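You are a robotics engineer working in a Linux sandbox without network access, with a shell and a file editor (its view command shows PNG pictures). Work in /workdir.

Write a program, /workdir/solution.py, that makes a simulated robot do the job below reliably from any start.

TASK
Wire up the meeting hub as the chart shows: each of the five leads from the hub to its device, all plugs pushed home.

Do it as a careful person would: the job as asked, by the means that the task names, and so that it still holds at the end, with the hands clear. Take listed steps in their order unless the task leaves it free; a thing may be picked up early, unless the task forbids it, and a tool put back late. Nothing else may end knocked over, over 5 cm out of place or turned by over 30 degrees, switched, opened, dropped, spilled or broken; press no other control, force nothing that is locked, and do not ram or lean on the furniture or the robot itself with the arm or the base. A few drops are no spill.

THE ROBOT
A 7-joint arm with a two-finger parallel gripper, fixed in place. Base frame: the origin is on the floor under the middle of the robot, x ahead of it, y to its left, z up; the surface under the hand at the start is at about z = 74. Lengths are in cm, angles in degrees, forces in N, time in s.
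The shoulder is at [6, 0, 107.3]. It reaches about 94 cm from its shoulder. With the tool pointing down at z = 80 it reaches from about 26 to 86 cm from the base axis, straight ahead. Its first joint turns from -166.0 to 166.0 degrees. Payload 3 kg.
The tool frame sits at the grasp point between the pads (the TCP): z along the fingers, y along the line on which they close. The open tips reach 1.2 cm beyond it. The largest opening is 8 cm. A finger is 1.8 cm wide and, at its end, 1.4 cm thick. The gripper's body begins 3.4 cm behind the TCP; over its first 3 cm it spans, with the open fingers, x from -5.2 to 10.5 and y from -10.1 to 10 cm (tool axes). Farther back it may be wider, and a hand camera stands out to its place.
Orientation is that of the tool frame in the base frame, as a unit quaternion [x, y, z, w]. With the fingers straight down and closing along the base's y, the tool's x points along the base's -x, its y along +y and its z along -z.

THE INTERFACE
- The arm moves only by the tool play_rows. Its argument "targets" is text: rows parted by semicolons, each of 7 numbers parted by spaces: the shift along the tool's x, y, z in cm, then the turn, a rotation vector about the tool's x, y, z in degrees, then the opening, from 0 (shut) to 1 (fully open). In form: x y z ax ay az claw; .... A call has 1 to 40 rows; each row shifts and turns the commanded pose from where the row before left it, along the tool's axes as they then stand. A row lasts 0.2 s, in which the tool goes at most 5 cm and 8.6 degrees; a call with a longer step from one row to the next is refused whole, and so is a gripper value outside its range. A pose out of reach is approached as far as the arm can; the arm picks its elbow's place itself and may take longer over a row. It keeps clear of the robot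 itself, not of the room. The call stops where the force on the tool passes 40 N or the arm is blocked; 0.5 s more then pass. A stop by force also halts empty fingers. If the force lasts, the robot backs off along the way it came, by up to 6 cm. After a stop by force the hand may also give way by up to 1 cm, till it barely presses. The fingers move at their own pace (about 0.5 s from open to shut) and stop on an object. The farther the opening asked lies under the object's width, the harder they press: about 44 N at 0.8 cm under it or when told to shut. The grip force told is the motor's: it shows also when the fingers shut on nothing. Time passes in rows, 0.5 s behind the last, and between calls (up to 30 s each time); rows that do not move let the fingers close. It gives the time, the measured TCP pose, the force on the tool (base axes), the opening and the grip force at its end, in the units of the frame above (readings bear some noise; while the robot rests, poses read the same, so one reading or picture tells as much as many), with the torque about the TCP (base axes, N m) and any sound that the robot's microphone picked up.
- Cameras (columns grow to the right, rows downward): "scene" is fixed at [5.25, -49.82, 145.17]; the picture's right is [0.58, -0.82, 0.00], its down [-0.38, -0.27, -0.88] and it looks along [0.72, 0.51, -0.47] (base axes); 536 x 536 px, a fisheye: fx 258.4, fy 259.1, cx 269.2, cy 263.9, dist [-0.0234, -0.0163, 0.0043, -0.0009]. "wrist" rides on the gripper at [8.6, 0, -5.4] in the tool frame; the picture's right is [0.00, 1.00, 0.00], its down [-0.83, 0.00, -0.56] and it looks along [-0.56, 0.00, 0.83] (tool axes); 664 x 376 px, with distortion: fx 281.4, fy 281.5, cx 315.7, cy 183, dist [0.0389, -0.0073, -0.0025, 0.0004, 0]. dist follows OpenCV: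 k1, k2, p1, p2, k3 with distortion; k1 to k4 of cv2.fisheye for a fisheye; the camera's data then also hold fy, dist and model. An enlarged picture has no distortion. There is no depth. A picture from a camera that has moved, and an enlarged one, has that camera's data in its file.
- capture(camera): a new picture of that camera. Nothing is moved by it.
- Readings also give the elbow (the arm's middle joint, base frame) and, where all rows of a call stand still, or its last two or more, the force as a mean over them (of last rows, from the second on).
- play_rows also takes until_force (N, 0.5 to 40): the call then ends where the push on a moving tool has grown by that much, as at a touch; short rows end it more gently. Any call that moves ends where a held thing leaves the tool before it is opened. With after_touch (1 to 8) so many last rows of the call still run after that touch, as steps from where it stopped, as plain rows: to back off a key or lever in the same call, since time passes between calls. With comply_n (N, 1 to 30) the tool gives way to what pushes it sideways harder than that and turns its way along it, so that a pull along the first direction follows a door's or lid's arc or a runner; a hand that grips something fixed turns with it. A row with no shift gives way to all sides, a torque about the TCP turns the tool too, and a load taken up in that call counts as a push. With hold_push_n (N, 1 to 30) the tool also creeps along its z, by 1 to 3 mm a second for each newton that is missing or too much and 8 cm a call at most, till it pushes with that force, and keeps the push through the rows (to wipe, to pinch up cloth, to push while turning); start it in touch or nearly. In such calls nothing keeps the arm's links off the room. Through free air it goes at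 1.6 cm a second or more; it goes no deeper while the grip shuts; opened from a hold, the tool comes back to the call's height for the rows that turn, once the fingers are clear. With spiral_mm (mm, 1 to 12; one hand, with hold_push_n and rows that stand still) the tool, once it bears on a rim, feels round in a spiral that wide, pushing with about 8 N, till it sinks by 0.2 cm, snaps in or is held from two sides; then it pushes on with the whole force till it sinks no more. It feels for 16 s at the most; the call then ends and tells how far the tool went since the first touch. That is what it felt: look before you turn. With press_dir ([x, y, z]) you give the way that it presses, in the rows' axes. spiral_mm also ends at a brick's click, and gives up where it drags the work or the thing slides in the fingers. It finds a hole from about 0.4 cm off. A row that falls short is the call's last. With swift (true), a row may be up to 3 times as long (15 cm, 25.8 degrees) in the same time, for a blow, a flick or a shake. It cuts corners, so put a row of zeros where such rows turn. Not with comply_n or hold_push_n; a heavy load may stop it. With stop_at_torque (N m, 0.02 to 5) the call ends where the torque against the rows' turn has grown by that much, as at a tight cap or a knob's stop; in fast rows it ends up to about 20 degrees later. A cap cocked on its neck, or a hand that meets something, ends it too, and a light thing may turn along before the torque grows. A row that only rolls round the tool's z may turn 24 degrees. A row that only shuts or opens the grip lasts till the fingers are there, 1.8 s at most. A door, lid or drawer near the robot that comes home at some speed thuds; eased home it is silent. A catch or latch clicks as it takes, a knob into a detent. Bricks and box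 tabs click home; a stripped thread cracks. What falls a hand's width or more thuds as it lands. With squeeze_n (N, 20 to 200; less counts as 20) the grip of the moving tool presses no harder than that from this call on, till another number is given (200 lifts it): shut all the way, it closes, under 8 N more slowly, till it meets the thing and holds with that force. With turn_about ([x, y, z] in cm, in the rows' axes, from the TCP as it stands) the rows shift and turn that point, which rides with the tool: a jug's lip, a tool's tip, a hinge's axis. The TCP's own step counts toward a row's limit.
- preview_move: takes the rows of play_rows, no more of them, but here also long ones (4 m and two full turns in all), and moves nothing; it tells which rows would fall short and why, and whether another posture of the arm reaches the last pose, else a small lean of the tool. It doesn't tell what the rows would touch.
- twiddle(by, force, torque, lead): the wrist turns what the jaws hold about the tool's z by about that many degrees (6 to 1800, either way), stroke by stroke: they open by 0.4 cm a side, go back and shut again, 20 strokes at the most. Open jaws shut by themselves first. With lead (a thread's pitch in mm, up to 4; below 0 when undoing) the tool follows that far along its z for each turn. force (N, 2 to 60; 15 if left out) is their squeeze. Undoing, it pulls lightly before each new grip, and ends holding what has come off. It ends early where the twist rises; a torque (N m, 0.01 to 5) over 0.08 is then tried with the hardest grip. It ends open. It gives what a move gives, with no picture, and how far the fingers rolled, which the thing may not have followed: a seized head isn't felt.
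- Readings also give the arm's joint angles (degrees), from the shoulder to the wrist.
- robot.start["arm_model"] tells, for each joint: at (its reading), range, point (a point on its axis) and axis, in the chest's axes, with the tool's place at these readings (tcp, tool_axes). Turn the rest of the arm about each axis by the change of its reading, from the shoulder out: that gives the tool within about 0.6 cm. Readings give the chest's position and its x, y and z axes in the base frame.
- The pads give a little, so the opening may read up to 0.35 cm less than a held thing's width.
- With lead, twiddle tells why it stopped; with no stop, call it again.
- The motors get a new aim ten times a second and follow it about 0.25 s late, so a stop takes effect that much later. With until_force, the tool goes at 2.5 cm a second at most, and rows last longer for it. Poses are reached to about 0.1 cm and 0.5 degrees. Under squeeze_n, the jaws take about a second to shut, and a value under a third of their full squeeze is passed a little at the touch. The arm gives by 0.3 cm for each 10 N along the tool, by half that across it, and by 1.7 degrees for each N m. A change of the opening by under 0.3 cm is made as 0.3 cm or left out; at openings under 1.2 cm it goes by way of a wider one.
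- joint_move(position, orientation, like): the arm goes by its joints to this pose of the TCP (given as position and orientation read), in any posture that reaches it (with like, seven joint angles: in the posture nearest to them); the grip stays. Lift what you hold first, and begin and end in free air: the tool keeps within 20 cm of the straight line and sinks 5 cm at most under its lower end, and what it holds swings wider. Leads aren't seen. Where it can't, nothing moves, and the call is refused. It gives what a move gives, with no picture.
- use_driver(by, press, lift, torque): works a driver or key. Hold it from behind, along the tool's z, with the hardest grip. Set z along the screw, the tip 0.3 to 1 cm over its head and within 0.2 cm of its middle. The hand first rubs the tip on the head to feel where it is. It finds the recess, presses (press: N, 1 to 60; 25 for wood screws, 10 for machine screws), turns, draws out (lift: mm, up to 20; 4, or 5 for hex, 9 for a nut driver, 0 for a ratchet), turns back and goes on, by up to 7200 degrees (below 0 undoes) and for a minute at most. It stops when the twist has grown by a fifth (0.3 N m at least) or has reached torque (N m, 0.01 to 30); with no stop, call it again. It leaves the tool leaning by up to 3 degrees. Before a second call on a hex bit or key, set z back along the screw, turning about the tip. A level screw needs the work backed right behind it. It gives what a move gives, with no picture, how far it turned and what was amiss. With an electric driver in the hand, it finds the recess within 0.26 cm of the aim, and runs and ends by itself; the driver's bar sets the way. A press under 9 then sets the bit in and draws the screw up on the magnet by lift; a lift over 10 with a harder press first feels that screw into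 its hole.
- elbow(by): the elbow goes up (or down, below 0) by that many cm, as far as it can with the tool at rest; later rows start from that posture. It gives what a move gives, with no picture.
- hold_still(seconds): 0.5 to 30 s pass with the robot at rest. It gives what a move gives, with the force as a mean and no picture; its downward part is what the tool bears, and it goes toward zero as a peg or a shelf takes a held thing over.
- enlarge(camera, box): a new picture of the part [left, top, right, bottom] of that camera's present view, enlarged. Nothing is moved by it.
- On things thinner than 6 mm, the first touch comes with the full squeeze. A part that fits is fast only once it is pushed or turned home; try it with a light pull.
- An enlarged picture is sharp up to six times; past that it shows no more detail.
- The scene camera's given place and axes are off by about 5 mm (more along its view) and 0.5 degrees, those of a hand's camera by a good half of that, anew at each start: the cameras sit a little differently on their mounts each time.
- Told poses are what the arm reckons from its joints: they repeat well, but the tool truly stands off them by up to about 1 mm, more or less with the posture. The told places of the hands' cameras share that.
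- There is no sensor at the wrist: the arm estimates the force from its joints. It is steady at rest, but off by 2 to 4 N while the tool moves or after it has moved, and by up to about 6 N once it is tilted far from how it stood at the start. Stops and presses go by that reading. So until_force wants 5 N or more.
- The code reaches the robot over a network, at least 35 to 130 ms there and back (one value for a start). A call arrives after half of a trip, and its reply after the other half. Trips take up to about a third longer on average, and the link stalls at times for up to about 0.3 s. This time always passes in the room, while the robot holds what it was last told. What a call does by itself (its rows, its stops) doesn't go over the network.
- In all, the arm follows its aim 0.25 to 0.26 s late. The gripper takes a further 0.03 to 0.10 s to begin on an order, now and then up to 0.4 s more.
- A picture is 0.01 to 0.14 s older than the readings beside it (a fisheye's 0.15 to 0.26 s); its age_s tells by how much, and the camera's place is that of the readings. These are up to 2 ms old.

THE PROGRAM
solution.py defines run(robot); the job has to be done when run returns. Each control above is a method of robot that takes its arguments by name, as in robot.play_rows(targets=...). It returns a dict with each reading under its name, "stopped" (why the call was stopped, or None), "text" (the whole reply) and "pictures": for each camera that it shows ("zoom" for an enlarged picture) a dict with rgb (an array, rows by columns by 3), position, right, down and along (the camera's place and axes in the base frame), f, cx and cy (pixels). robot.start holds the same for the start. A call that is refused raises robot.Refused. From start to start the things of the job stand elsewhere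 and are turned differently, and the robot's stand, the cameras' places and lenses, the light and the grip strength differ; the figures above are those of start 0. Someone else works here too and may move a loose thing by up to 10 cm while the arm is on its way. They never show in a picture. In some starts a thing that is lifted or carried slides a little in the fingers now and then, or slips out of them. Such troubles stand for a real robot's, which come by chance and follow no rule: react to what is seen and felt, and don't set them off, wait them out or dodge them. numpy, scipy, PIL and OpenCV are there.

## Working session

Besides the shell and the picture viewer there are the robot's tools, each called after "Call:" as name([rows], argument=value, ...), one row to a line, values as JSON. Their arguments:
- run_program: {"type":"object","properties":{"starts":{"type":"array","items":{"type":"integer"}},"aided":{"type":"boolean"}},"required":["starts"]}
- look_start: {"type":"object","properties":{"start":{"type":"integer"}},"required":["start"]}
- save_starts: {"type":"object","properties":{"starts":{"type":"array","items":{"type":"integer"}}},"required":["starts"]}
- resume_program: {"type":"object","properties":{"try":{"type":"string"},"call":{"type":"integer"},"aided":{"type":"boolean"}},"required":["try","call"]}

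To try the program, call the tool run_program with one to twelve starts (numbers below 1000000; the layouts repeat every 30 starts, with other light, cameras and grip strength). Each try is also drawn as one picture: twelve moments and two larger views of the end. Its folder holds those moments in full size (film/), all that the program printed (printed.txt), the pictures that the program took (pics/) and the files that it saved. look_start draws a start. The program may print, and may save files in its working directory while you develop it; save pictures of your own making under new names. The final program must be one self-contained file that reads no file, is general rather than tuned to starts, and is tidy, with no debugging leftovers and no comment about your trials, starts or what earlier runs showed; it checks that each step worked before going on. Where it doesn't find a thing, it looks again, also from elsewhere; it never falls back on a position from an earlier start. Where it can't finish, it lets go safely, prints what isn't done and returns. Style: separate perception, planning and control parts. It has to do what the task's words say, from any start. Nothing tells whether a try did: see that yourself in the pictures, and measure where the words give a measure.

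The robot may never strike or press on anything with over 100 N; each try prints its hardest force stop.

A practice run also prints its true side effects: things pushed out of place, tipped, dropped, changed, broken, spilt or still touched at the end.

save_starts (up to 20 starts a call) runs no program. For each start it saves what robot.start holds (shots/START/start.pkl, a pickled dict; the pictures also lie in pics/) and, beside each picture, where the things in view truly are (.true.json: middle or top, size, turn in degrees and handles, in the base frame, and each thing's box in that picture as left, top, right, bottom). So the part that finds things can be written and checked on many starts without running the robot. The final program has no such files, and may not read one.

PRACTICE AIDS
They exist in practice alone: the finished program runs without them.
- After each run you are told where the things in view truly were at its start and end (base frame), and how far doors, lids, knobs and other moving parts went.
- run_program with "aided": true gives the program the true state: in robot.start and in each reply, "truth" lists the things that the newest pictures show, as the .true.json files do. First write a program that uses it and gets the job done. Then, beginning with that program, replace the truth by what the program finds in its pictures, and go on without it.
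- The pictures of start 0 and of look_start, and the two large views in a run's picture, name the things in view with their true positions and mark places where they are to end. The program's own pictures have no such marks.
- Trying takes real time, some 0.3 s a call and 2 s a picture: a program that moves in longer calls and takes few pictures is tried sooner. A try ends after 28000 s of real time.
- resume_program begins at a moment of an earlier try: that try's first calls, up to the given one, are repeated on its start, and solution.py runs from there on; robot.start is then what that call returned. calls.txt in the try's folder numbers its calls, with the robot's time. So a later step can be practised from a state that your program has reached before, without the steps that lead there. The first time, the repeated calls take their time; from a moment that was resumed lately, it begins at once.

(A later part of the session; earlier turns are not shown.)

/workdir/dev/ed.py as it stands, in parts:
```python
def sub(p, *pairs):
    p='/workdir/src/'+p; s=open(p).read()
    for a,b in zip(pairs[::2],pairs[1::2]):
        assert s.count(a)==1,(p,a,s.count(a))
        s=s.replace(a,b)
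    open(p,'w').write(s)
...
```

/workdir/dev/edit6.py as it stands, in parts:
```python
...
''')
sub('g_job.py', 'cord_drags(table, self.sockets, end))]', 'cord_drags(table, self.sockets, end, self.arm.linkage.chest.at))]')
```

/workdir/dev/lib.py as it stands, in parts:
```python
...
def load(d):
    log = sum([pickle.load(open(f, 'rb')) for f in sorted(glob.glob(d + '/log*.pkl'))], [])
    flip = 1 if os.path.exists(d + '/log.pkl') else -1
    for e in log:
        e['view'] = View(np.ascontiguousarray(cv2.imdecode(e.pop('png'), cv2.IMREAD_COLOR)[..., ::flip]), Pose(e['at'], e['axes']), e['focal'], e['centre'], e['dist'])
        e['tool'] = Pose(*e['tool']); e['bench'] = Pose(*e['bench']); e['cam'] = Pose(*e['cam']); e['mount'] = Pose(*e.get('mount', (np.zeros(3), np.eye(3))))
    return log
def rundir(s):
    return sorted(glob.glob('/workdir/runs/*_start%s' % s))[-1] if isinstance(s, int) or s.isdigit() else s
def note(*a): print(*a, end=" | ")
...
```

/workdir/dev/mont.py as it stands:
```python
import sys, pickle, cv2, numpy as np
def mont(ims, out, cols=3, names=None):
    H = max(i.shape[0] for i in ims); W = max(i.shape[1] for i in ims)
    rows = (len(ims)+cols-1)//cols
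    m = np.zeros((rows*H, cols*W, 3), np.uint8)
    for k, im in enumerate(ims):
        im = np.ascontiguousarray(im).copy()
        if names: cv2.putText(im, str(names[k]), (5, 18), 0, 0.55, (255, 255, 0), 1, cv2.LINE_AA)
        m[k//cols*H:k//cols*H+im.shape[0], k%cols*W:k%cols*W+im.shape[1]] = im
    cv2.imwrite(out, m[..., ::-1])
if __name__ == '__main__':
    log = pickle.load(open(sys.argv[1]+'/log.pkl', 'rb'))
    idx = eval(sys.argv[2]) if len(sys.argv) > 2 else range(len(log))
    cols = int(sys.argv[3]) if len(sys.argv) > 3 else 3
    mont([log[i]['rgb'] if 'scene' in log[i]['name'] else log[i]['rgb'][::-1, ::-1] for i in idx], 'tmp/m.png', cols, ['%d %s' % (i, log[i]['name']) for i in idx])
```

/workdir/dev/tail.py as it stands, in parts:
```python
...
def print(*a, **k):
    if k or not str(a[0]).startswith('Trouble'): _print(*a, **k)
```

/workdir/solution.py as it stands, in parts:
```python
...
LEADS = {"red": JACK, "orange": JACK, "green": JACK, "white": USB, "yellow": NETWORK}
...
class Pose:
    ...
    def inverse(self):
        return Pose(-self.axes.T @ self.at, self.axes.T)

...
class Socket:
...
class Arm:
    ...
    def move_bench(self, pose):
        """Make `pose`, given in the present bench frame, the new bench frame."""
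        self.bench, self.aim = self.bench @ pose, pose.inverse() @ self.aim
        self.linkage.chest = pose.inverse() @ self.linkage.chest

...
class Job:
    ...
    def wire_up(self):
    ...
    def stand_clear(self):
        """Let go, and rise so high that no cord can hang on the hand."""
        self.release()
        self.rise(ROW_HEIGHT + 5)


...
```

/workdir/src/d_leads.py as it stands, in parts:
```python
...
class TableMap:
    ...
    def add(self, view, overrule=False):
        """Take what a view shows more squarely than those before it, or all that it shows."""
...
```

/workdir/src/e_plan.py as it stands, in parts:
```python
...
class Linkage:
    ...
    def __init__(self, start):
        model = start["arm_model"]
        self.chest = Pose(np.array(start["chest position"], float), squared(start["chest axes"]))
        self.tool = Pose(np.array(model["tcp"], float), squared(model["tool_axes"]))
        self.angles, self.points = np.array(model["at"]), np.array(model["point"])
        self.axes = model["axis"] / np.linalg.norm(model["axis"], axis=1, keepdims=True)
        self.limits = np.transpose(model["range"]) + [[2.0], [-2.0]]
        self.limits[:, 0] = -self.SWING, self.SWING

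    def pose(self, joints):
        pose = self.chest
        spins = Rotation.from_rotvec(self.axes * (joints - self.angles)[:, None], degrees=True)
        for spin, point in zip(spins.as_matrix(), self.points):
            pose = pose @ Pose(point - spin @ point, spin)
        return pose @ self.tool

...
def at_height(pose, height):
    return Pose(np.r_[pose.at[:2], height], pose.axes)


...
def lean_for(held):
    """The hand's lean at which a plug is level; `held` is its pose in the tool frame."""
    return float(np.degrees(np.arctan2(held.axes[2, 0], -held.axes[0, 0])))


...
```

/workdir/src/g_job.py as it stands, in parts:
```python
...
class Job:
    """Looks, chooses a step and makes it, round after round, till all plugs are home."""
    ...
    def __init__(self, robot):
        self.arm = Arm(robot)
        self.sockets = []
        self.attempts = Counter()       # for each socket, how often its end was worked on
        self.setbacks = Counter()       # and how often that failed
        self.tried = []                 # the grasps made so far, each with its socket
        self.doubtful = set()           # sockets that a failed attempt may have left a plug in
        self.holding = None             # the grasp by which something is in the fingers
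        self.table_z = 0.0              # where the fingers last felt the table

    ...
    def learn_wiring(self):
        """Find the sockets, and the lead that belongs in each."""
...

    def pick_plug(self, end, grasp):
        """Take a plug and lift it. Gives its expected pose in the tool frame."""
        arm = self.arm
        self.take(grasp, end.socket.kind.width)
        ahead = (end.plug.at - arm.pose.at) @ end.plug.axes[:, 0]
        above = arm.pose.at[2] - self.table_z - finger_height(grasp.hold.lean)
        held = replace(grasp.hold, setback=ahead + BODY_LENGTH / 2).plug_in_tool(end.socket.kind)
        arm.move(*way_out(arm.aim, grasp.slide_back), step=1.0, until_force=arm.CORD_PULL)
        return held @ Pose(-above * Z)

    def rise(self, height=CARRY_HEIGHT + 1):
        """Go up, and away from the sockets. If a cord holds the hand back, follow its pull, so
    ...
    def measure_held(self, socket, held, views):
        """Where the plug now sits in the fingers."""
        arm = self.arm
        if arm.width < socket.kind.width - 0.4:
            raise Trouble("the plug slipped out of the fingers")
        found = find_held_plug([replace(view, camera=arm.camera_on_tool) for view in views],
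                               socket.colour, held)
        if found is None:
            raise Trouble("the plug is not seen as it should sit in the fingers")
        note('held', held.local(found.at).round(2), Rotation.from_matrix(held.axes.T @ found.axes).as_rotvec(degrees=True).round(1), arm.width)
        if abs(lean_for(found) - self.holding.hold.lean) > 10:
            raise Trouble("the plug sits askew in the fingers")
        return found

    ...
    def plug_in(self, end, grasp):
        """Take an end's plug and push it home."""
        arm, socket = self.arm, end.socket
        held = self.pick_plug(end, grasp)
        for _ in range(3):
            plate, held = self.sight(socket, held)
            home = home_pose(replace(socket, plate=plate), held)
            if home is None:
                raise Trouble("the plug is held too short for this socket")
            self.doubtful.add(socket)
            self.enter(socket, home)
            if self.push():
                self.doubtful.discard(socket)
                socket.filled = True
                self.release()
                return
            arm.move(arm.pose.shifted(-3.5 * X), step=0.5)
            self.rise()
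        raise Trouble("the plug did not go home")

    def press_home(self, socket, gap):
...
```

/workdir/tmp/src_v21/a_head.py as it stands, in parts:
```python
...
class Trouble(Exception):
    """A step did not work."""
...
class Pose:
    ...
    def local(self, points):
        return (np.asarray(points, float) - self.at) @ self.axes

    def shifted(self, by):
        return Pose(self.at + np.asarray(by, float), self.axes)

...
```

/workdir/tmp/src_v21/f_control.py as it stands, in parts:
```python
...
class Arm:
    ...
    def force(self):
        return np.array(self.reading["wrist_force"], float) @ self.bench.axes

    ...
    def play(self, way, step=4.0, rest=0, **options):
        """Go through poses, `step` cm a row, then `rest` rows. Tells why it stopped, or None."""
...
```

```bash
cd /workdir; cat build.sh; cat dev/lib.py dev/v1.py dev/v2.py dev/final.py dev/ed.py dev/summ.py; ls runs | tail -30
```

```text
#!/bin/sh
cd /workdir && cat src/*.py dev/tail.py > solution.py && echo "$1" >> solution.py && python -m py_compile solution.py && rm -rf __pycache__
import glob, sys, pickle, os
_ns = globals()
for _f in sorted(glob.glob('/workdir/src/*.py')):
    exec(compile(open(_f).read(), _f, 'exec'), _ns)
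sys.path.insert(0, '/workdir/dev')
from mont import mont
def load(d):
    log = sum([pickle.load(open(f, 'rb')) for f in sorted(glob.glob(d + '/log*.pkl'))], [])
    flip = 1 if os.path.exists(d + '/log.pkl') else -1
    for e in log:
        e['view'] = View(np.ascontiguousarray(cv2.imdecode(e.pop('png'), cv2.IMREAD_COLOR)[..., ::flip]), Pose(e['at'], e['axes']), e['focal'], e['centre'], e['dist'])
        e['tool'] = Pose(*e['tool']); e['bench'] = Pose(*e['bench']); e['cam'] = Pose(*e['cam']); e['mount'] = Pose(*e.get('mount', (np.zeros(3), np.eye(3))))
    return log
def rundir(s):
    return sorted(glob.glob('/workdir/runs/*_start%s' % s))[-1] if isinstance(s, int) or s.isdigit() else s
def note(*a): print(*a, end=" | ")
PAL = dict(red=(255,40,40), orange=(255,150,0), green=(0,220,0), white=(255,255,255), yellow=(240,240,0))
def draw_map(t, k=1):
    im = np.zeros(t.table.shape + (3,), np.uint8); im[t.table] = (40,50,80)
    for c, m in t.leads.items(): im[m] = PAL[c]
    return cv2.resize(im[::-1, ::-1], None, fx=k, fy=k, interpolation=cv2.INTER_NEAREST)
def map_px(t, p, k=1):
    c = (np.asarray(p)[..., :2] - t.low) / t.STEP
    return np.round((np.array(t.table.shape) - 0.5 - c)[..., ::-1] * k).astype(np.int32)
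def true_plugs(e):
    out = []
    for th in e['truth'] or []:
        if th['name'].endswith('plug'):
            c = th['name'].split()[0]; h = th['yaw'] + 90
            p = Pose(np.array(th['centre']) + direction(h) * (1.0 - LEADS[c].tip) / 2, turn(Z, h))
            out.append((c, e['bench'].inverse() @ p, th))
    return out
import re, json
def nums(s): return [float(v) for v in re.findall(r'-?\d+\.?\d*(?:e[-+]\d+)?', s)]
class Run:
    """Views of a run from its pics/ folder."""
    def __init__(s, d):
        s.d = d = rundir(d); s.notes = open(d + '/notes.txt').read().splitlines()
        m = nums(next(l for l in s.notes if 'mount' in l).split('mount')[1]); s.mount = small_pose(m[1:7])
        b = nums(next(l for l in s.notes if 'bench' in l).split('bench')[1]); s.bench = Pose(np.array(b[:3]), turn(Z, b[3]))
        moves = {int(l.split()[0]) for l in open(d + '/replies.txt')} | {int(l[1:].split()[0]) for l in s.notes if 'refused' in l}
        files = sorted(glob.glob(d + '/pics/*.png'), key=lambda f: int(os.path.basename(f).split('_')[0]))[2:]
        s.files = dict(zip([c for c in range(1, max(moves) + 5) if c not in moves], files))
        s.calls = sorted(s.files)
    def before(s, c): return max(k for k in s.calls if k <= c)
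    def view(s, c):
        f = s.files[s.before(c)]; p = json.load(open(f[:-3] + 'json')); p['rgb'] = np.ascontiguousarray(cv2.imread(f)[..., ::-1])
        v = View.of(p); return replace(v, camera=s.bench.inverse() @ v.camera @ s.mount)
    def sockets(s, c):
        ys=[40.5,25.5,11.9,7.5,3.1,-1.3,-5.7,-16.4,-26.9,-38.1]; cs='green red green red orange white yellow orange white yellow'.split()
        out=[Socket(Pose(np.array([0,y,3.2])),LEADS[k],None,2<=i<=6,k) for i,(y,k) in enumerate(zip(ys,cs))]; cur=None
        for l in s.notes:
            if l.startswith('[') and int(l[1:].split()[0])<=c:
                if ' END ' in l:
                    cur=next(o for o in out if str(o) in l)
                    if len(l.split()[-1])==10:
                        for o,f in zip(out,l.split()[-1]): o.filled=f=='1'
                if '] in ' in l: cur.filled=True
        s.cur=cur
        return out
    def table(s, c, close=True, sockets=None):
        """The map after the close look at call c."""
        i = s.calls.index(s.before(c)); t = TableMap(-60, 63, [(o.colour,o.seat.at) for o in sockets or s.sockets(c) if o.filled])
        for k in s.calls[i - 5:i]: t.add(s.view(k))
        if close: t.add(s.view(c), overrule=True)
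        return t
    def job(s, c):
        st = pickle.load(open('/workdir/shots/%d/start.pkl' % (int(s.d.split('start')[-1].split('_')[0]) % 30), 'rb'))
        class R: start = st
        j = Job(R); j.arm.move_bench(j.arm.bench.inverse() @ s.bench); j.arm.mount = s.mount; j.sockets = s.sockets(c)
        l = [l for l in open(s.d + '/replies.txt') if int(l.split()[0]) <= c][-1]
        j.arm.reading = dict(st, **{'joint angles': nums(l.split('joint angles')[1])[:7]})
        return j
# v1.py rundir "numbers" cols scale : pictures by file number, with call and time
import sys,glob,os,cv2,numpy as np
from mont import mont
d=sorted(glob.glob('/workdir/runs/*_start'+sys.argv[1]))[-1]
files=sorted(glob.glob(d+'/pics/*.png'),key=lambda f:int(os.path.basename(f).split('_')[0]))[2:]
calls=[l.split() for l in open(d+'/calls.txt') if l.split()[-1] in('capture','enlarge')]
if len(sys.argv)<3: print(len(files),len(calls),' '.join('%d:%s'%(i,c[0]) for i,c in enumerate(calls[:260]) if c[-1]=='enlarge' and calls[i-1][-1]=='capture')); sys.exit()
idx=list(eval(sys.argv[2])); h=int(sys.argv[4]); ims=[]
for i in idx:
    im=cv2.imread(files[i])[::-1,::-1,::-1]; k=h/max(im.shape[:2]); ims.append(cv2.resize(im,None,fx=k,fy=k,interpolation=cv2.INTER_AREA))
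mont(ims,'/workdir/tmp/m.png',int(sys.argv[3]),['%d c%s %ss'%(i,*calls[i][:2]) for i in idx])
# v2.py start twin "rounds" scale : survey maps of a run without notes; twin is a recorded run of that layout
from lib import *
d=rundir(sys.argv[1]); twin=Run(sorted(glob.glob('/workdir/runs/0[12]*_start%s'%sys.argv[2]))[0]); sc=float(sys.argv[4])
files=sorted(glob.glob(d+'/pics/*.png'),key=lambda f:int(os.path.basename(f).split('_')[0]))[2:]
calls=[l.split() for l in open(d+'/calls.txt') if l.split()[-1] in('capture','enlarge')]
close=[i for i,c in enumerate(calls) if c[-1]=='enlarge' and all(k[-1]=='capture' for k in calls[i-4:i]) and i>5]
def view(i):
    p=json.load(open(files[i][:-3]+'json')); p['rgb']=np.ascontiguousarray(cv2.imread(files[i])[...,::-1]); v=View.of(p); return replace(v,camera=twin.bench.inverse()@v.camera)
if __name__=='__main__':
    ims=[];names=[]
    for k in eval(sys.argv[3]):
        if k>=len(close): break
        i=close[k]; t=TableMap(-60,63,[])
        for n in range(i-5,i): t.add(view(n))
        v=view(i); p=v.hit([np.array(v.rgb.shape[1::-1])/2],0*Z,Z)[0]+X
        im=np.ascontiguousarray(draw_map(t)); cv2.circle(im,tuple(map(int,map_px(t,p))),30,(255,0,255),2)
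        ims.append(cv2.resize(im[:,150:1080],None,fx=sc,fy=sc,interpolation=cv2.INTER_AREA)); names.append('c'+calls[i][0])
    mont(ims,'/workdir/tmp/m.png',int(1700/(930*sc)),names)
# builds the final solution.py: src without the development notes
import glob, re, ast
text = ''.join(open(f).read() for f in sorted(glob.glob('/workdir/src/*.py')))
text = ''.join(l for l in text.splitlines(True) if not l.lstrip().startswith('note('))
for a, b in [('''        except Trouble as trouble:
            return False''', '''        except Trouble:
            return False''')]:
    assert text.count(a) == 1, a
    text = text.replace(a, b)
open('/workdir/solution.py', 'w').write(text)
tree = ast.parse(text)
for i, l in enumerate(text.splitlines(), 1):
    if len(l) > 100: print('long', i, len(l), l.strip()[:60])
words = re.findall(r'\w+', text)
for n in ast.walk(tree):
    names = [n.name] if isinstance(n, (ast.FunctionDef, ast.ClassDef)) else [a.asname or a.name for a in n.names] if isinstance(n, (ast.Import, ast.ImportFrom)) else [n.id] if isinstance(n, ast.Name) and isinstance(n.ctx, ast.Store) else [n.attr] if isinstance(n, ast.Attribute) and isinstance(n.ctx, ast.Store) else []
    for k in names:
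        if words.count(k) < 2 and not k.startswith('__'): print('unused', k)
    if isinstance(n, ast.FunctionDef):
        st = {m.id for m in ast.walk(n) if isinstance(m, ast.Name) and isinstance(m.ctx, ast.Store)} | {a.arg for a in n.args.args} | {m.name for m in ast.walk(n) if isinstance(m, ast.ExceptHandler) and m.name}
        ld = {m.id for m in ast.walk(n) if isinstance(m, ast.Name) and isinstance(m.ctx, ast.Load)}
        if st - ld - {'_', 'self'}: print('unused local', n.name, st - ld - {'_', 'self'})
print(len(text.splitlines()), 'lines')
def sub(p, *pairs):
    p='/workdir/src/'+p; s=open(p).read()
    for a,b in zip(pairs[::2],pairs[1::2]):
        assert s.count(a)==1,(p,a,s.count(a))
        s=s.replace(a,b)
    open(p,'w').write(s)
def between(p, a, b, new):
    p='/workdir/src/'+p; s=open(p).read()
    i=s.index(a); j=s.index(b,i+1) if b else len(s)
    open(p,'w').write(s[:i]+new+s[j:])
import sys, glob, re
import numpy as np
def nums(s): return [float(v) for v in re.findall(r'-?\d+\.?\d*(?:e[-+]\d+)?', s)]
for d in sorted(glob.glob('/workdir/runs/%s*' % sys.argv[1])):
    out, seated, ins, fits = [], [], [], []
    for l in open(d + '/notes.txt'):
        if not l.startswith('['): out.append(l.strip()); continue
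        c = l[1:].split()[0]; b = l.split('] ', 1)[1].strip()
        if b.startswith('END'): out.append('%s:%s%s' % (c, b.split()[2][0], 'H' if 'hub' in b else 'D') + ('?' if 'None' in b else ''))
        elif b.startswith('step') and 'plug_in' not in b: out[-1] += '~' + b.split()[1][:4]
        elif b.startswith('SNAG'): out.append('<%s SNAG>' % c)
        elif b.startswith('drag'): out[-1] += '~drag'
        elif b.startswith('grasp') and ('lean=0,' in b or 'lean=20' in b): out[-1] += '~move'
        elif b.startswith('spiral'): out[-1] += '~spiral'
        elif b.startswith('refused'): out.append('<%s refused>' % c)
        elif b.startswith('plate None'): out[-1] += '~noplate'
        elif b.startswith('TROUBLE'): out.append('<%s %s>' % (c, b[8:60].replace('the force on the tool', 'F')))
        elif b.startswith('seated'): seated.append(nums(b)[:4])
        elif b.startswith('fit'): fits.append(nums(b)[0])
        elif b.startswith('in '): ins.append(nums(b)[0]); out[-1] += '+'
        elif b.startswith(('wall', 'Trace')): out.append(b)
    if len(out) > 70: out = out[:30] + ['...'] + out[-5:]
    s = np.array(seated).reshape(-1, 4)
    print(d.split('/')[-1], ' '.join(out), '| seated %d x %.2f..%.2f sh %.2f' % (len(s), s[-10:, 0].min(), s[-10:, 0].max(), s[-10:, 3].min()) if len(s) else '', 'fit %.2f' % min(fits or [0]))
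021_start319
021_start320
021_start321
021_start324
022_start325
022_start326
022_start327
022_start329
022_start331
022_start336
022_start342
022_start344
022_start347
022_start352
022_start353
022_start358
023_start336
024_start336
025_start3002
025_start3003
025_start3004
025_start3005
025_start3006
025_start3007
025_start3009
025_start3010
025_start3011
025_start3013
025_start3019
025_start3022
```

```bash
cd /workdir; ls runs/025_start3009; cat runs/025_start3009/printed.txt; head -5 runs/025_start3009/calls.txt; wc -l runs/025_start3009/calls.txt; grep -v -E "capture|enlarge|joint_move|play_rows$" runs/025_start3009/calls.txt | head; head -20 runs/025_start3019/printed.txt; cat dev/tail.py
```

```text
calls.txt
film
film.png
pics
printed.txt
solution.py
Trouble with the red lead at its device: the fingers closed to 0.0 cm, not on what was meant
All ten plugs are home.
1 1.4 s joint_move
2 1.4 s enlarge
3 1.6 s enlarge
4 1.7 s enlarge
5 3.3 s joint_move
561 runs/025_start3009/calls.txt
Trouble with the white lead at its device: a pose was not reached
Trouble with the green lead at the hub: the plug sits askew in the fingers
Trouble with the green lead at the hub: the plug sits askew in the fingers
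Trouble with the green lead at the hub: the plug sits askew in the fingers
Trouble with the green lead at the hub: the plug sits askew in the fingers
Trouble with the green lead at the hub: the plug is not seen as it should sit in the fingers
Trouble with the green lead at the hub: the plug sits askew in the fingers
Trouble with the green lead at the hub: the plug sits askew in the fingers
Trouble with the green lead at the hub: the plug is not seen as it should sit in the fingers
Trouble with the green lead at the hub: the plug sits askew in the fingers
Trouble with the green lead at the hub: the plug is not seen as it should sit in the fingers
Trouble with the green lead at the hub: the plug sits askew in the fingers
Trouble with the green lead at the hub: the plug is not seen as it should sit in the fingers
Trouble with the green lead at the hub: the plug is not seen as it should sit in the fingers
Trouble with the green lead at the hub: the plug sits askew in the fingers
Trouble with the green lead at the hub: the plug sits askew in the fingers
Trouble with the green lead at the hub: the plug is not seen as it should sit in the fingers
Trouble with the green lead at the hub: the plug is not seen as it should sit in the fingers
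Trouble with the green lead at the hub: the plug sits askew in the fingers
Trouble with the green lead at the hub: the plug did not go home


# ---- development recorder (not part of the final program)
import pickle as _pickle, sys as _sys, traceback as _tb, time as _time
_LOG, _NOTES, _TAG, _STATE = [], open('notes.txt', 'w'), [''], {'calls': 0, 't': 0}
def note(*a):
    print('[%d %.0fs]' % (_STATE['calls'], _STATE['t']), *a, file=_NOTES, flush=True)
def tag(t): _TAG[0] = t
_look = Arm.look
def _logged_look(self, at=None):
    v = _look(self, at)
    _LOG.append(dict(png=cv2.imencode('.jpg', v.rgb[..., ::-1], [cv2.IMWRITE_JPEG_QUALITY, 96, cv2.IMWRITE_JPEG_SAMPLING_FACTOR, cv2.IMWRITE_JPEG_SAMPLING_FACTOR_444])[1], at=v.camera.at, axes=v.camera.axes, focal=v.focal, centre=v.centre, dist=v.distortion,
                     name=_TAG[0] or _sys._getframe(1).f_code.co_name, tool=(self.pose.at, self.pose.axes), width=self.width, bench=(self.bench.at, self.bench.axes),
                     cam=(self.camera_on_tool.at, self.camera_on_tool.axes), truth=_STATE.get('truth'), call=_STATE['calls'], mount=(self.mount.at, self.mount.axes), joints=self.reading['joint angles']))
    return v

class _Robot:
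    def __init__(s, r): s._r = r; s.start = r.start; s.Refused = r.Refused
    def __getattr__(s, name):
        f = getattr(s._r, name)
        def g(**k):
            _STATE['calls'] += 1
            r = f(**k)
            _STATE['t'] = r.get('t', _STATE['t'])
            if 'truth' in r: _STATE['truth'] = r['truth']
            if name not in ('capture', 'enlarge'):
                print(_STATE['calls'], name, {a: b for a, b in k.items() if a not in ('targets', 'position', 'orientation', 'like')}, k.get('targets', '').count(';') + 1, '|', ' | '.join(l for l in r['text'].split('\n') if not l.startswith(('chest', 'elbow', 'orient', 'ft_'))), file=_CALLS, flush=True)
            return r
        return g
_CALLS = open('replies.txt', 'w')
_run = run
def run(robot):
    t0 = _time.time()
    try: _run(_Robot(robot))
    except Exception: note(_tb.format_exc()); print('CRASH', _tb.format_exc()[-300:])
    finally:
        note('wall', round(_time.time() - t0), 'cpu', round(_time.process_time()))
_print = print
def print(*a, **k):
    if k or not str(a[0]).startswith('Trouble'): _print(*a, **k)
```

```bash
cd /workdir/dev; timeout 100 python v1.py 3009; ls -d ../runs/0[12]*_start* | sed 's/.*runs.//' | awk -F'start' '{printf "%s(%d) ", $0, $2%30}'
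```

```text
149 149 28:60 30:63 36:79 45:119 54:158 63:201 72:240 81:282 90:320 99:360 108:397 117:437 123:460 129:486 135:511
013_start132(12) 013_start137(17) 014_start180(0) 014_start181(1) 014_start194(14) 014_start199(19) 014_start200(20) 014_start202(22) 015_start0(0) 016_start181(1) 016_start199(19) 016_start200(20) 016_start210(0) 017_start181(1) 017_start194(14) 017_start199(19) 017_start200(20) 017_start210(0) 017_start227(17) 017_start233(23) 017_start238(28) 018_start240(0) 018_start241(1) 018_start242(2) 018_start248(8) 018_start252(12) 018_start254(14) 018_start257(17) 018_start259(19) 018_start260(20) 018_start262(22) 018_start263(23) 018_start268(28) 019_start0(0) 019_start1(1) 019_start252(12) 020_start272(2) 020_start273(3) 020_start274(4) 020_start275(5) 020_start276(6) 020_start277(7) 020_start279(9) 020_start280(10) 020_start281(11) 020_start282(12) 020_start283(13) 020_start285(15) 021_start300(0) 021_start302(2) 021_start305(5) 021_start308(8) 021_start313(13) 021_start315(15) 021_start316(16) 021_start318(18) 021_start319(19) 021_start320(20) 021_start321(21) 021_start324(24) 022_start325(25) 022_start326(26) 022_start327(27) 022_start329(29) 022_start331(1) 022_start336(6) 022_start342(12) 022_start344(14) 022_start347(17) 022_start352(22) 022_start353(23) 022_start358(28) 023_start336(6) 024_start336(6) 025_start3002(2) 025_start3003(3) 025_start3004(4) 025_start3005(5) 025_start3006(6) 025_start3007(7) 025_start3009(9) 025_start3010(10) 025_start3011(11) 025_start3013(13) 025_start3019(19) 025_start3022(22) 
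```

```bash
cd /workdir/dev; timeout 200 python v2.py 3009 279 "range(0,14)" 0.6; ls ../runs/025_start3009/film
```

```text
00_0s.png
01_34s.png
02_68s.png
03_93s.png
04_139s.png
05_199s.png
06_279s.png
07_389s.png
08_550s.png
09_642s.png
10_755s.png
11_876s.png
```

View /workdir/tmp/m.png

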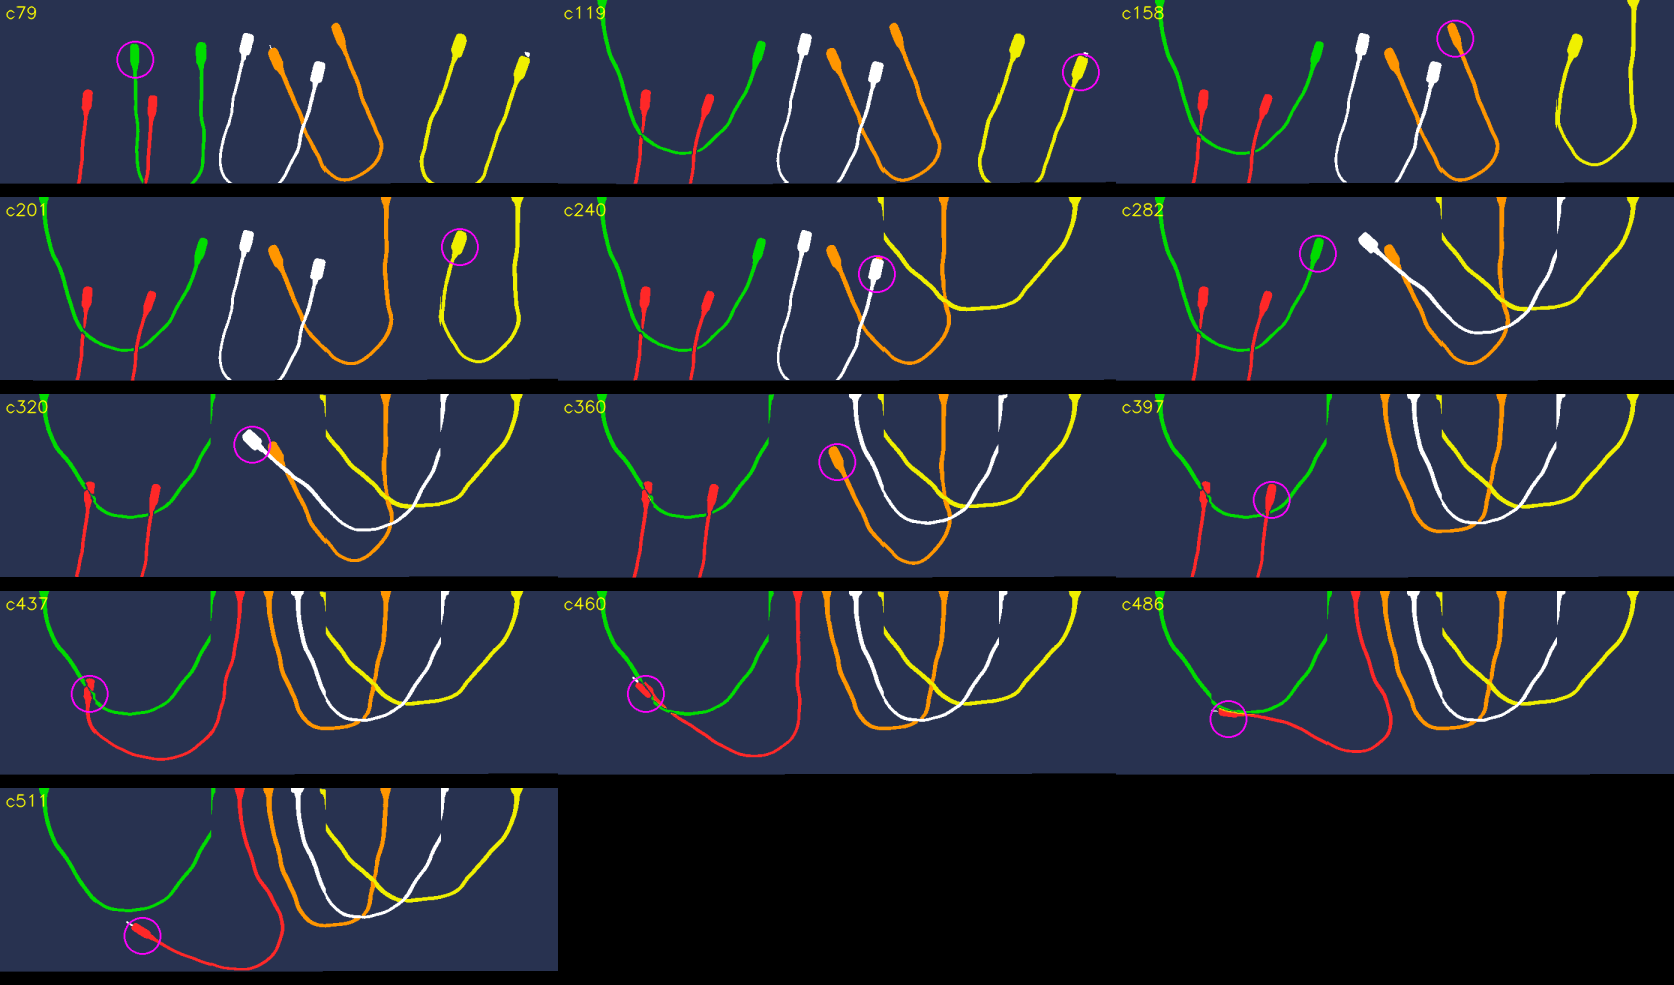

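```bash
cd /workdir; python - <<'E'
L=[l.split() for l in open('runs/025_start3009/calls.txt')]
t=0;out=[]
for l in L:
    c=int(l[0]);tt=float(l[1]);k=l[-1]
    if c>=79:
        if k=='enlarge' and L[c-2][-1]=='joint_move' and L[c-3][-1] in('capture',) : out.append('\n')
        out.append('%s%s'%({'joint_move':'J','capture':'c','enlarge':'e','play_rows':'P'}.get(k,k),'%.1f'%(tt-t) if k=='play_rows' else '')+('[%d]'%c if c%20==0 else ''))
    t=tt
print(' '.join(out))
E
grep -h "40 N\|passed 40" runs/02[012]_*/replies.txt | cut -c1-250 | head
```

```text
e J[80] J P1.6 P3.0 P2.6 P1.4 P3.6 J J J J P4.7 e J J J e e P4.7 P1.0 P2.0[100] P1.2 P1.2 P1.0 P1.4 P2.6 P1.6 J J c J c J c J c J c J 
 e J[120] J P1.6 P3.0 P2.0 P1.5 P3.5 J J J P3.9 e J e e P4.5 P1.0 P2.3 P1.2 P1.3 P1.2[140] P1.0 P1.8 P2.6 P1.6 J J c J c J c J c J c J J e J J[160] J J J P1.6 P3.0 P1.9 P1.4 P3.6 J P1.2 e J J e e P4.6 P1.0 P2.0 P1.2 P1.3[180] P1.2 P1.0 P1.2 P2.6 P1.6 J J c J c J c J c J c J J J J[200] e J J J J J P1.4 P3.2 P1.7 P1.5 P3.6 J P12.0 e J e e P4.6 P1.0 P2.3[220] P1.2 P1.2 P1.0 P1.5 P3.1 P1.6 J J c J c J c J c J c J J e[240] J J J J P1.6 P3.0 P1.9 P1.4 P3.6 J J J J P12.3 e J e e P4.7 P1.0[260] P2.0 P1.2 P1.2 P1.2 P1.0 P1.7 P2.5 P1.6 J J J c J c J c J c J c[280] J 
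 e J J J P1.7 P3.2 P1.8 P1.4 P3.7 J J P4.5 e J e e P4.6 P1.2 P2.0[300] P1.2 P1.2 P1.0 P1.9 P3.1 P2.0 J J c J c J c J c J c J J e[320] J J J J P1.4 P3.2 P1.7 P1.5 P3.6 J J P1.0 e J e e P4.6 P1.0 P1.6 P9.3[340] P1.2 P1.3 P1.0 P1.6 P3.2 P1.6 J J c J c J c J c J c J J e[360] J J P1.6 P3.2 P1.9 P1.4 P3.7 J P4.3 e J e e P4.6 P1.0 P2.3 P1.2 P1.2 P1.2 P1.1[380] P1.4 P3.1 P1.6 J J c J c J c J c J c J J e J J P2.3[400] P3.0 P1.2 P1.4 P3.5 J J P5.2 e J e e P4.5 P1.1 P2.2 P1.3 P1.2 P1.2 P1.0 P1.4 P3.0[420] P1.6 J J c J c J c J c J c J J J J e J P1.6 P3.2[440] P1.9 P1.4 P1.4 P12.4 P1.6 J c J c J c J c J c J J J J e[460] J P3.4 P3.2 P1.9 P2.1 P5.4 P1.4 P1.4 P2.9 P1.6 J J c J c J c J c J[480] c J J J J e J P3.2 P3.2 P1.7 P2.1 P5.2 P1.4 P1.4 P2.9 P1.6 J c J c[500] J c J c J c J J J J e J J P2.6 P3.0 P1.8 P1.5 P3.6 J P3.3[520] e J J J e e P4.6 P1.0 P2.3 P1.2 P1.2 P1.2 P1.0 P1.4 P2.6 J J J J J[540] e J e J e J e J e J e J e J e J e J e P1.6[560] P1.9
712 play_rows {'until_force': 7} 23 | t: 1092.0 | position: [56.12, 19.73, 75.44] | wrist_force: [5.0, -2.3, 0.2] | gripper_width: 1.17 | grip_force: 29.0 | joint angles: [34.4, 33.9, -11.6, 134.7, -3.2, -1.7, 28.5] | joints allow a turn about the to
713 play_rows {} 3 | t: 1093.2 | position: [56.11, 19.73, 75.43] | wrist_force: [4.8, -2.6, 0.4] | mean force: [4.7, -2.6, 0.46] | gripper_width: 2.07 | grip_force: 0.1 | joint angles: [34.4, 33.9, -11.6, 134.7, -3.2, -1.7, 28.5] | joints allow a tur
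714 play_rows {} 3 | t: 1094.5 | position: [56.11, 19.73, 75.43] | wrist_force: [4.8, -2.7, 0.4] | mean force: [4.75, -2.61, 0.33] | gripper_width: 2.97 | grip_force: 0.1 | joint angles: [34.4, 33.9, -11.6, 134.7, -3.2, -1.7, 28.5] | joints allow a t
715 play_rows {'until_force': 8} 9 | t: 1105.9 | position: [56.1, 19.72, 102.08] | wrist_force: [2.9, 0.0, 0.7] | gripper_width: 2.97 | grip_force: 0.0 | joint angles: [40.0, -3.9, -17.7, 135.3, -11.8, 35.0, 30.9] | joints allow a turn about the tool
716 play_rows {} 3 | t: 1107.3 | position: [56.09, 19.72, 102.07] | wrist_force: [2.9, -0.1, 0.7] | mean force: [2.97, -0.12, 0.7] | gripper_width: 7.98 | grip_force: 0.0 | joint angles: [40.0, -3.9, -17.7, 135.3, -11.8, 35.0, 30.9] | joints allow a 
717 joint_move {} 1 | t: 1109.4 | position: [50.39, 39.08, 99.32] | wrist_force: [2.4, -0.8, 0.0] | gripper_width: 7.98 | grip_force: 0.0 | joint angles: [47.8, 11.7, -6.4, 115.7, 0.2, 51.6, 41.4] | stops so far: 1, the hardest at 40 N
718 joint_move {} 1 | t: 1111.2 | position: [44.65, 58.57, 96.65] | wrist_force: [1.5, -1.4, 0.9] | gripper_width: 7.98 | grip_force: 0.1 | joint angles: [51.0, 37.6, 4.3, 78.2, 7.4, 71.6, 51.9] | stops so far: 1, the hardest at 40 N
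720 joint_move {} 1 | t: 1114.1 | position: [44.58, 39.44, 96.68] | wrist_force: [2.5, -1.1, -1.2] | gripper_width: 7.98 | grip_force: 0.0 | joint angles: [41.4, 12.1, 2.0, 117.5, 9.1, 59.3, 38.2] | stops so far: 1, the hardest at 40 N
722 joint_move {} 1 | t: 1116.0 | position: [44.57, 20.27, 96.65] | wrist_force: [1.6, -0.7, 0.8] | gripper_width: 7.98 | grip_force: 0.0 | joint angles: [31.1, -5.0, -5.2, 139.3, 6.0, 56.4, 22.3] | stops so far: 1, the hardest at 40 N
724 joint_move {} 1 | t: 1117.7 | position: [44.55, 1.05, 96.73] | wrist_force: [1.6, -0.3, 1.0] | gripper_width: 7.98 | grip_force: 0.0 | joint angles: [1.4, -12.7, -0.1, 147.4, 0.7, 57.2, 0.9] | stops so far: 1, the hardest at 40 N
```

```bash
cd /workdir/dev; python - <<'E'
import glob
d='/workdir/runs/025_start3019'
calls=[l.split() for l in open(d+'/calls.txt') if l.split()[-1] in('capture','enlarge')]
print(' '.join('%d:%s%s'%(i,c[0],c[-1][0]) for i,c in enumerate(calls) if 690<int(c[0])<1100 and c[-1]=='enlarge'))
E
sed -n 20,70p ../runs/025_start3019/printed.txt | cut -c40- | uniq -c
```

```text
169:699e 170:711e 171:713e 172:714e 178:737e 179:750e 180:752e 181:753e 187:776e 188:790e 189:792e 190:793e 191:808e 192:811e 193:812e 194:826e 195:829e 196:830e 197:841e 198:843e 204:858e 205:871e 206:873e 207:874e 208:888e 209:890e 210:891e 211:903e 212:906e 213:907e 214:918e 215:920e 221:935e 222:951e 223:954e 224:955e 230:983e 231:996e 232:998e 233:999e 234:1013e 235:1016e 236:1017e 237:1028e 238:1030e 244:1045e 245:1059e 246:1061e 247:1062e 253:1084e 254:1098e
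      1  the plug did not go home
      1  the plug sits askew in the fingers
      2  the plug is not seen as it should sit in the fingers
      1  the plug sits askew in the fingers
      1  the plug is not seen as it should sit in the fingers
      1  the plug did not go home
      2  the plug is not seen as it should sit in the fingers
      2  the plug did not go home
      3  the plug sits askew in the fingers
      1 
```

```bash
cd /workdir/dev; timeout 100 python v1.py 3019 "[169,170,171,178,179,180,187,188,189,191,192,194,195,204,205,206,208,211,221,222,230,231,234,244]" 6 280
```

```text
(no output)
```

View /workdir/tmp/m.png

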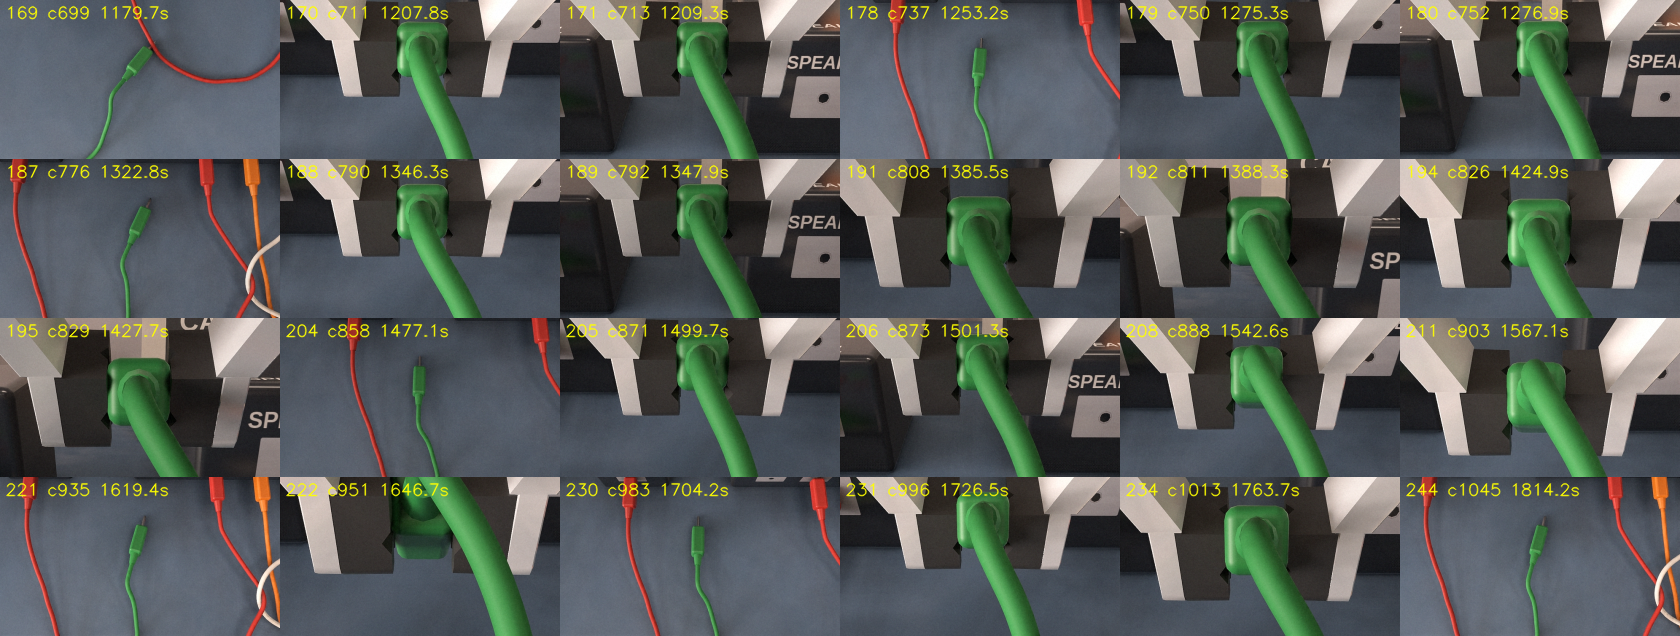

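```bash
cd /workdir/dev; cat > fake.py <<'E'
# fake.py start : replays learn_wiring on a run's pictures; writes tmp/state_START.txt
from lib import *
d=rundir(sys.argv[1]); n=int(sys.argv[1])
files=sorted(glob.glob(d+'/pics/*.png'),key=lambda f:(int(os.path.basename(f).split('_')[0]),f))
def pic(f):
    p=json.load(open(f[:-3]+'json')); p['rgb']=np.ascontiguousarray(cv2.imread(f)[...,::-1]); return p
st=pickle.load(open('/workdir/shots/%d/start.pkl'%n,'rb'))
class R:
    start=st; it=iter(files[2:]); now=dict(st)
    class Refused(Exception): pass
    def joint_move(s,position,orientation,like):
        s.now=dict(s.now,position=position,orientation=orientation,stopped=None,text='',**{'joint angles':like}); return s.now
    def capture(s,camera): return dict(s.now,pictures={'wrist':pic(next(s.it))})
    def enlarge(s,camera,box): return dict(s.now,pictures={'zoom':pic(next(s.it))})
j=Job(R()); j.learn_wiring()
a=j.arm
state=dict(bench=(a.bench.at.tolist(),a.bench.axes.tolist()),mount=(a.mount.at.tolist(),a.mount.axes.tolist()),
  sockets=[(s.plate.at.tolist(),s.colour,bool(s.on_hub)) for s in j.sockets],model={k:np.asarray(v).tolist() for k,v in st['arm_model'].items()})
open('/workdir/tmp/state_%d.txt'%n,'w').write(repr(state)); print(); print(state['sockets'])
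E
python - <<'E'
import sys; sys.path.insert(0,'/workdir/dev')
from ed import *
sub('g_job.py',
'''        self.holding = None             # the grasp by which something is in the fingers
''','''        self.askew = set()              # sockets whose plug has sat askew in the fingers
        self.holding = None             # the grasp by which something is in the fingers
''',
'''    def pick_plug(self, end, grasp):
        """Take a plug and lift it. Gives its expected pose in the tool frame."""
        arm = self.arm
        self.take(grasp, end.socket.kind.width)
''','''    def take_levelled(self, grasp, width):
        """Take a plug that a bent cord may tip up: hold it lightly with the fingers off the table,
        and press it flat before they close hard."""
        arm = self.arm
        self.take(replace(grasp, pose=grasp.pose.shifted(0.5 * Z), gap=0.5), width, squeeze=20)
        arm.play([arm.aim.shifted(-1.1 * Z)], step=0.08, until_force=14)
        note('level', (arm.pose.at - grasp.pose.at).round(2), arm.force.round(1), round(self.table_z, 2))
        arm.play([at_height(arm.aim, arm.pose.at[2])], rest=3, squeeze_n=200)

    def pick_plug(self, end, grasp):
        """Take a plug and lift it. Gives its expected pose in the tool frame."""
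        arm = self.arm
        take = self.take_levelled if end.socket in self.askew and not grasp.gap else self.take
        take(grasp, end.socket.kind.width)
''',
'''        if found is None:
            raise Trouble("the plug is not seen as it should sit in the fingers")
        note('held', held.local(found.at).round(2), Rotation.from_matrix(held.axes.T @ found.axes).as_rotvec(degrees=True).round(1), arm.width)
        if abs(lean_for(found) - self.holding.hold.lean) > 10:
            raise Trouble("the plug sits askew in the fingers")
''','''        note('held', found and held.local(found.at).round(2), found and Rotation.from_matrix(held.axes.T @ found.axes).as_rotvec(degrees=True).round(1), arm.width)
        if found is None or abs(lean_for(found) - self.holding.hold.lean) > 10:
            self.askew.add(socket)
            raise Trouble("the plug is not seen to sit straight in the fingers")
''',
'''            self.rise()
        raise Trouble("the plug did not go home")''','''            self.rise()
        self.askew.add(socket)
        raise Trouble("the plug did not go home")''')
E
ls ../shots | tr '\n' ' '
```

```text
0 1 10 11 12 13 14 15 16 17 18 19 2 20 21 22 23 24 25 26 27 28 29 3 30 31 32 33 4 5 6 60 61 7 8 9 
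```

Call:
save_starts(starts=[3019])

```text
shots/3019: start.pkl, pics/000_scene.true.json, pics/000_wrist.true.json
```

```bash
cd /workdir/dev; timeout 500 python fake.py 3019; sed -n 760,777p ../runs/025_start3019/calls.txt | tr '\n' ';'
```

```text
row 10 40 | mount 40 [ 0.01 -0.21  0.17] [-0.08  0.25 -0.24] 0.007 | bench [58.06 -3.17 74.04] -0.02 [9.000e-02 7.876e+01 4.000e-02] | chart 4 ['growy', 'growy'] | 
[([0.010039568284597865, 40.59079945650892, 3.1931848058022805], 'green', False), ([-0.0037685599315965368, 25.58016681305641, 3.2127775193022843], 'red', False), ([-0.018131745125903, 11.876158711960306, 3.2110255300460113], 'green', True), ([-0.041646993715605304, 7.445773942600793, 3.201791512364678], 'red', True), ([0.025826556562257345, 3.0819990236575783, 3.1867718841091284], 'orange', True), ([0.05225000417899695, -1.333963638748697, 3.182746744030135], 'white', True), ([-0.0181210022378536, -5.712128079797575, 3.1903080416752303], 'yellow', True), ([0.0035411468189311445, -16.432825447070087, 3.1923924118388394], 'orange', False), ([-0.01975872440595072, -26.925069684176986, 3.2069689771178194], 'white', False), ([0.009769749572125716, -38.170911097990675, 3.222032573713601], 'yellow', False)]
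760 1292.7 s play_rows;761 1304.2 s play_rows;762 1305.8 s play_rows;763 1307.9 s joint_move;764 1309.1 s joint_move;765 1309.2 s capture;766 1311.7 s joint_move;767 1311.8 s capture;768 1314.5 s joint_move;769 1314.7 s capture;770 1316.6 s joint_move;771 1316.7 s capture;772 1318.6 s joint_move;773 1318.7 s capture;774 1321.1 s joint_move;775 1322.7 s joint_move;776 1322.8 s enlarge;777 1324.6 s joint_move;
```

```bash
cd /workdir; cat > dev/stub.sh <<'E'
#!/bin/sh
# stub.sh start "python lines run on job before wire_up"
cd /workdir && ./build.sh "
Job.MOST_ROUNDS = ${3:-4}
_S = $(cat tmp/state_$1.txt)
def _run(robot):
    robot.start = dict(robot.start, arm_model=_S['model'])
    job = Job(robot); a = job.arm
    a.move_bench(a.bench.inverse() @ Pose(*map(np.array, _S['bench']))); a.mount = Pose(*map(np.array, _S['mount']))
    job.sockets = [Socket(Pose(np.array(p)), LEADS[c], None, h, c, True) for p, c, h in _S['sockets']]
    $2
    job.wire_up(); job.stand_clear()
    print([str(s) for s in job.sockets if not s.filled])
"
E
chmod +x dev/stub.sh; dev/stub.sh 3019 "s = job.sockets[2]; s.filled = False; job.askew.add(s)" 4; tail -12 solution.py | cut -c1-200
```

```text
Job.MOST_ROUNDS = 4
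_S = {'bench': ([58.05673223482388, -3.1695744441541716, 74.04436988941004], [[0.9999999652425049, 0.00026365695307170204, 0.0], [-0.0002636569530717024, 0.9999999652425049, 0.0], [0.0, 0.0, 0.9999999
def _run(robot):
    robot.start = dict(robot.start, arm_model=_S['model'])
    job = Job(robot); a = job.arm
    a.move_bench(a.bench.inverse() @ Pose(*map(np.array, _S['bench']))); a.mount = Pose(*map(np.array, _S['mount']))
    job.sockets = [Socket(Pose(np.array(p)), LEADS[c], None, h, c, True) for p, c, h in _S['sockets']]
    s = job.sockets[2]; s.filled = False; job.askew.add(s)
    job.wire_up(); job.stand_clear()
    print([str(s) for s in job.sockets if not s.filled])
```

Call:
resume_program(try="025_start3019", call=773)

```text
start 3019: the program ran to its end; ended at 1533 s after 133 calls; force stops 0; side effects: none; picture: runs/027_start3019/film.png
truly, at the start (base frame, cm): green lead middle [36.5, 25.5, 74.3]; green plug middle [51.4, 22.9, 74.6], turned -121.0 degrees; green plug middle [45.8, 13.4, 74.6], turned -120.0 degrees; red lead middle [44.3, 28.4, 74.5]; red plug middle [60.2, 28.5, 74.6], turned -60.0 degrees; orange lead middle [42.1, -10.8, 74.3]; orange plug middle [55.5, -3.7, 74.6], turned -84.0 degrees; orange plug middle [56.7, -14.7, 74.6], turned -84.0 degrees; white lead middle [40.3, 14.9, 74.2]; white plug middle [54.8, 17.6, 74.5], turned -102.0 degrees; white plug middle [53.0, 6.7, 74.5], turned -101.0 degrees; yellow lead middle [40.1, -29.9, 74.3]; yellow plug middle [55.2, -28.6, 74.6], turned -106.0 degrees; yellow plug middle [52.1, -39.1, 74.6], turned -106.0 degrees
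truly, at the end (base frame, cm): green lead middle [45.4, 20.8, 75.6]; green plug middle [56.8, 8.8, 77.2], turned -90.0 degrees; red lead middle [43.5, 15.5, 75.3]; red plug middle [56.9, 22.5, 77.2], turned -90.0 degrees; red plug middle [56.8, 4.4, 77.2], turned -90.0 degrees; orange lead middle [43.2, -9.0, 75.2]; orange plug middle [56.9, 0.0, 77.2], turned -90.0 degrees; orange plug middle [56.5, -19.5, 77.2], turned -90.0 degrees; white lead middle [42.6, 6.2, 75.3]; white plug middle [56.5, -4.4, 77.3], turned -90.0 degrees; white plug middle [48.9, 6.9, 74.5], turned -75.0 degrees; yellow lead middle [45.1, -25.0, 75.4]; yellow plug middle [56.8, -8.9, 77.2], turned -88.0 degrees; yellow plug middle [56.8, -41.2, 77.2], turned -91.0 degrees; wiring chart middle [83.3, -6.8, 87.3], turned -92.0 degrees
[]
```

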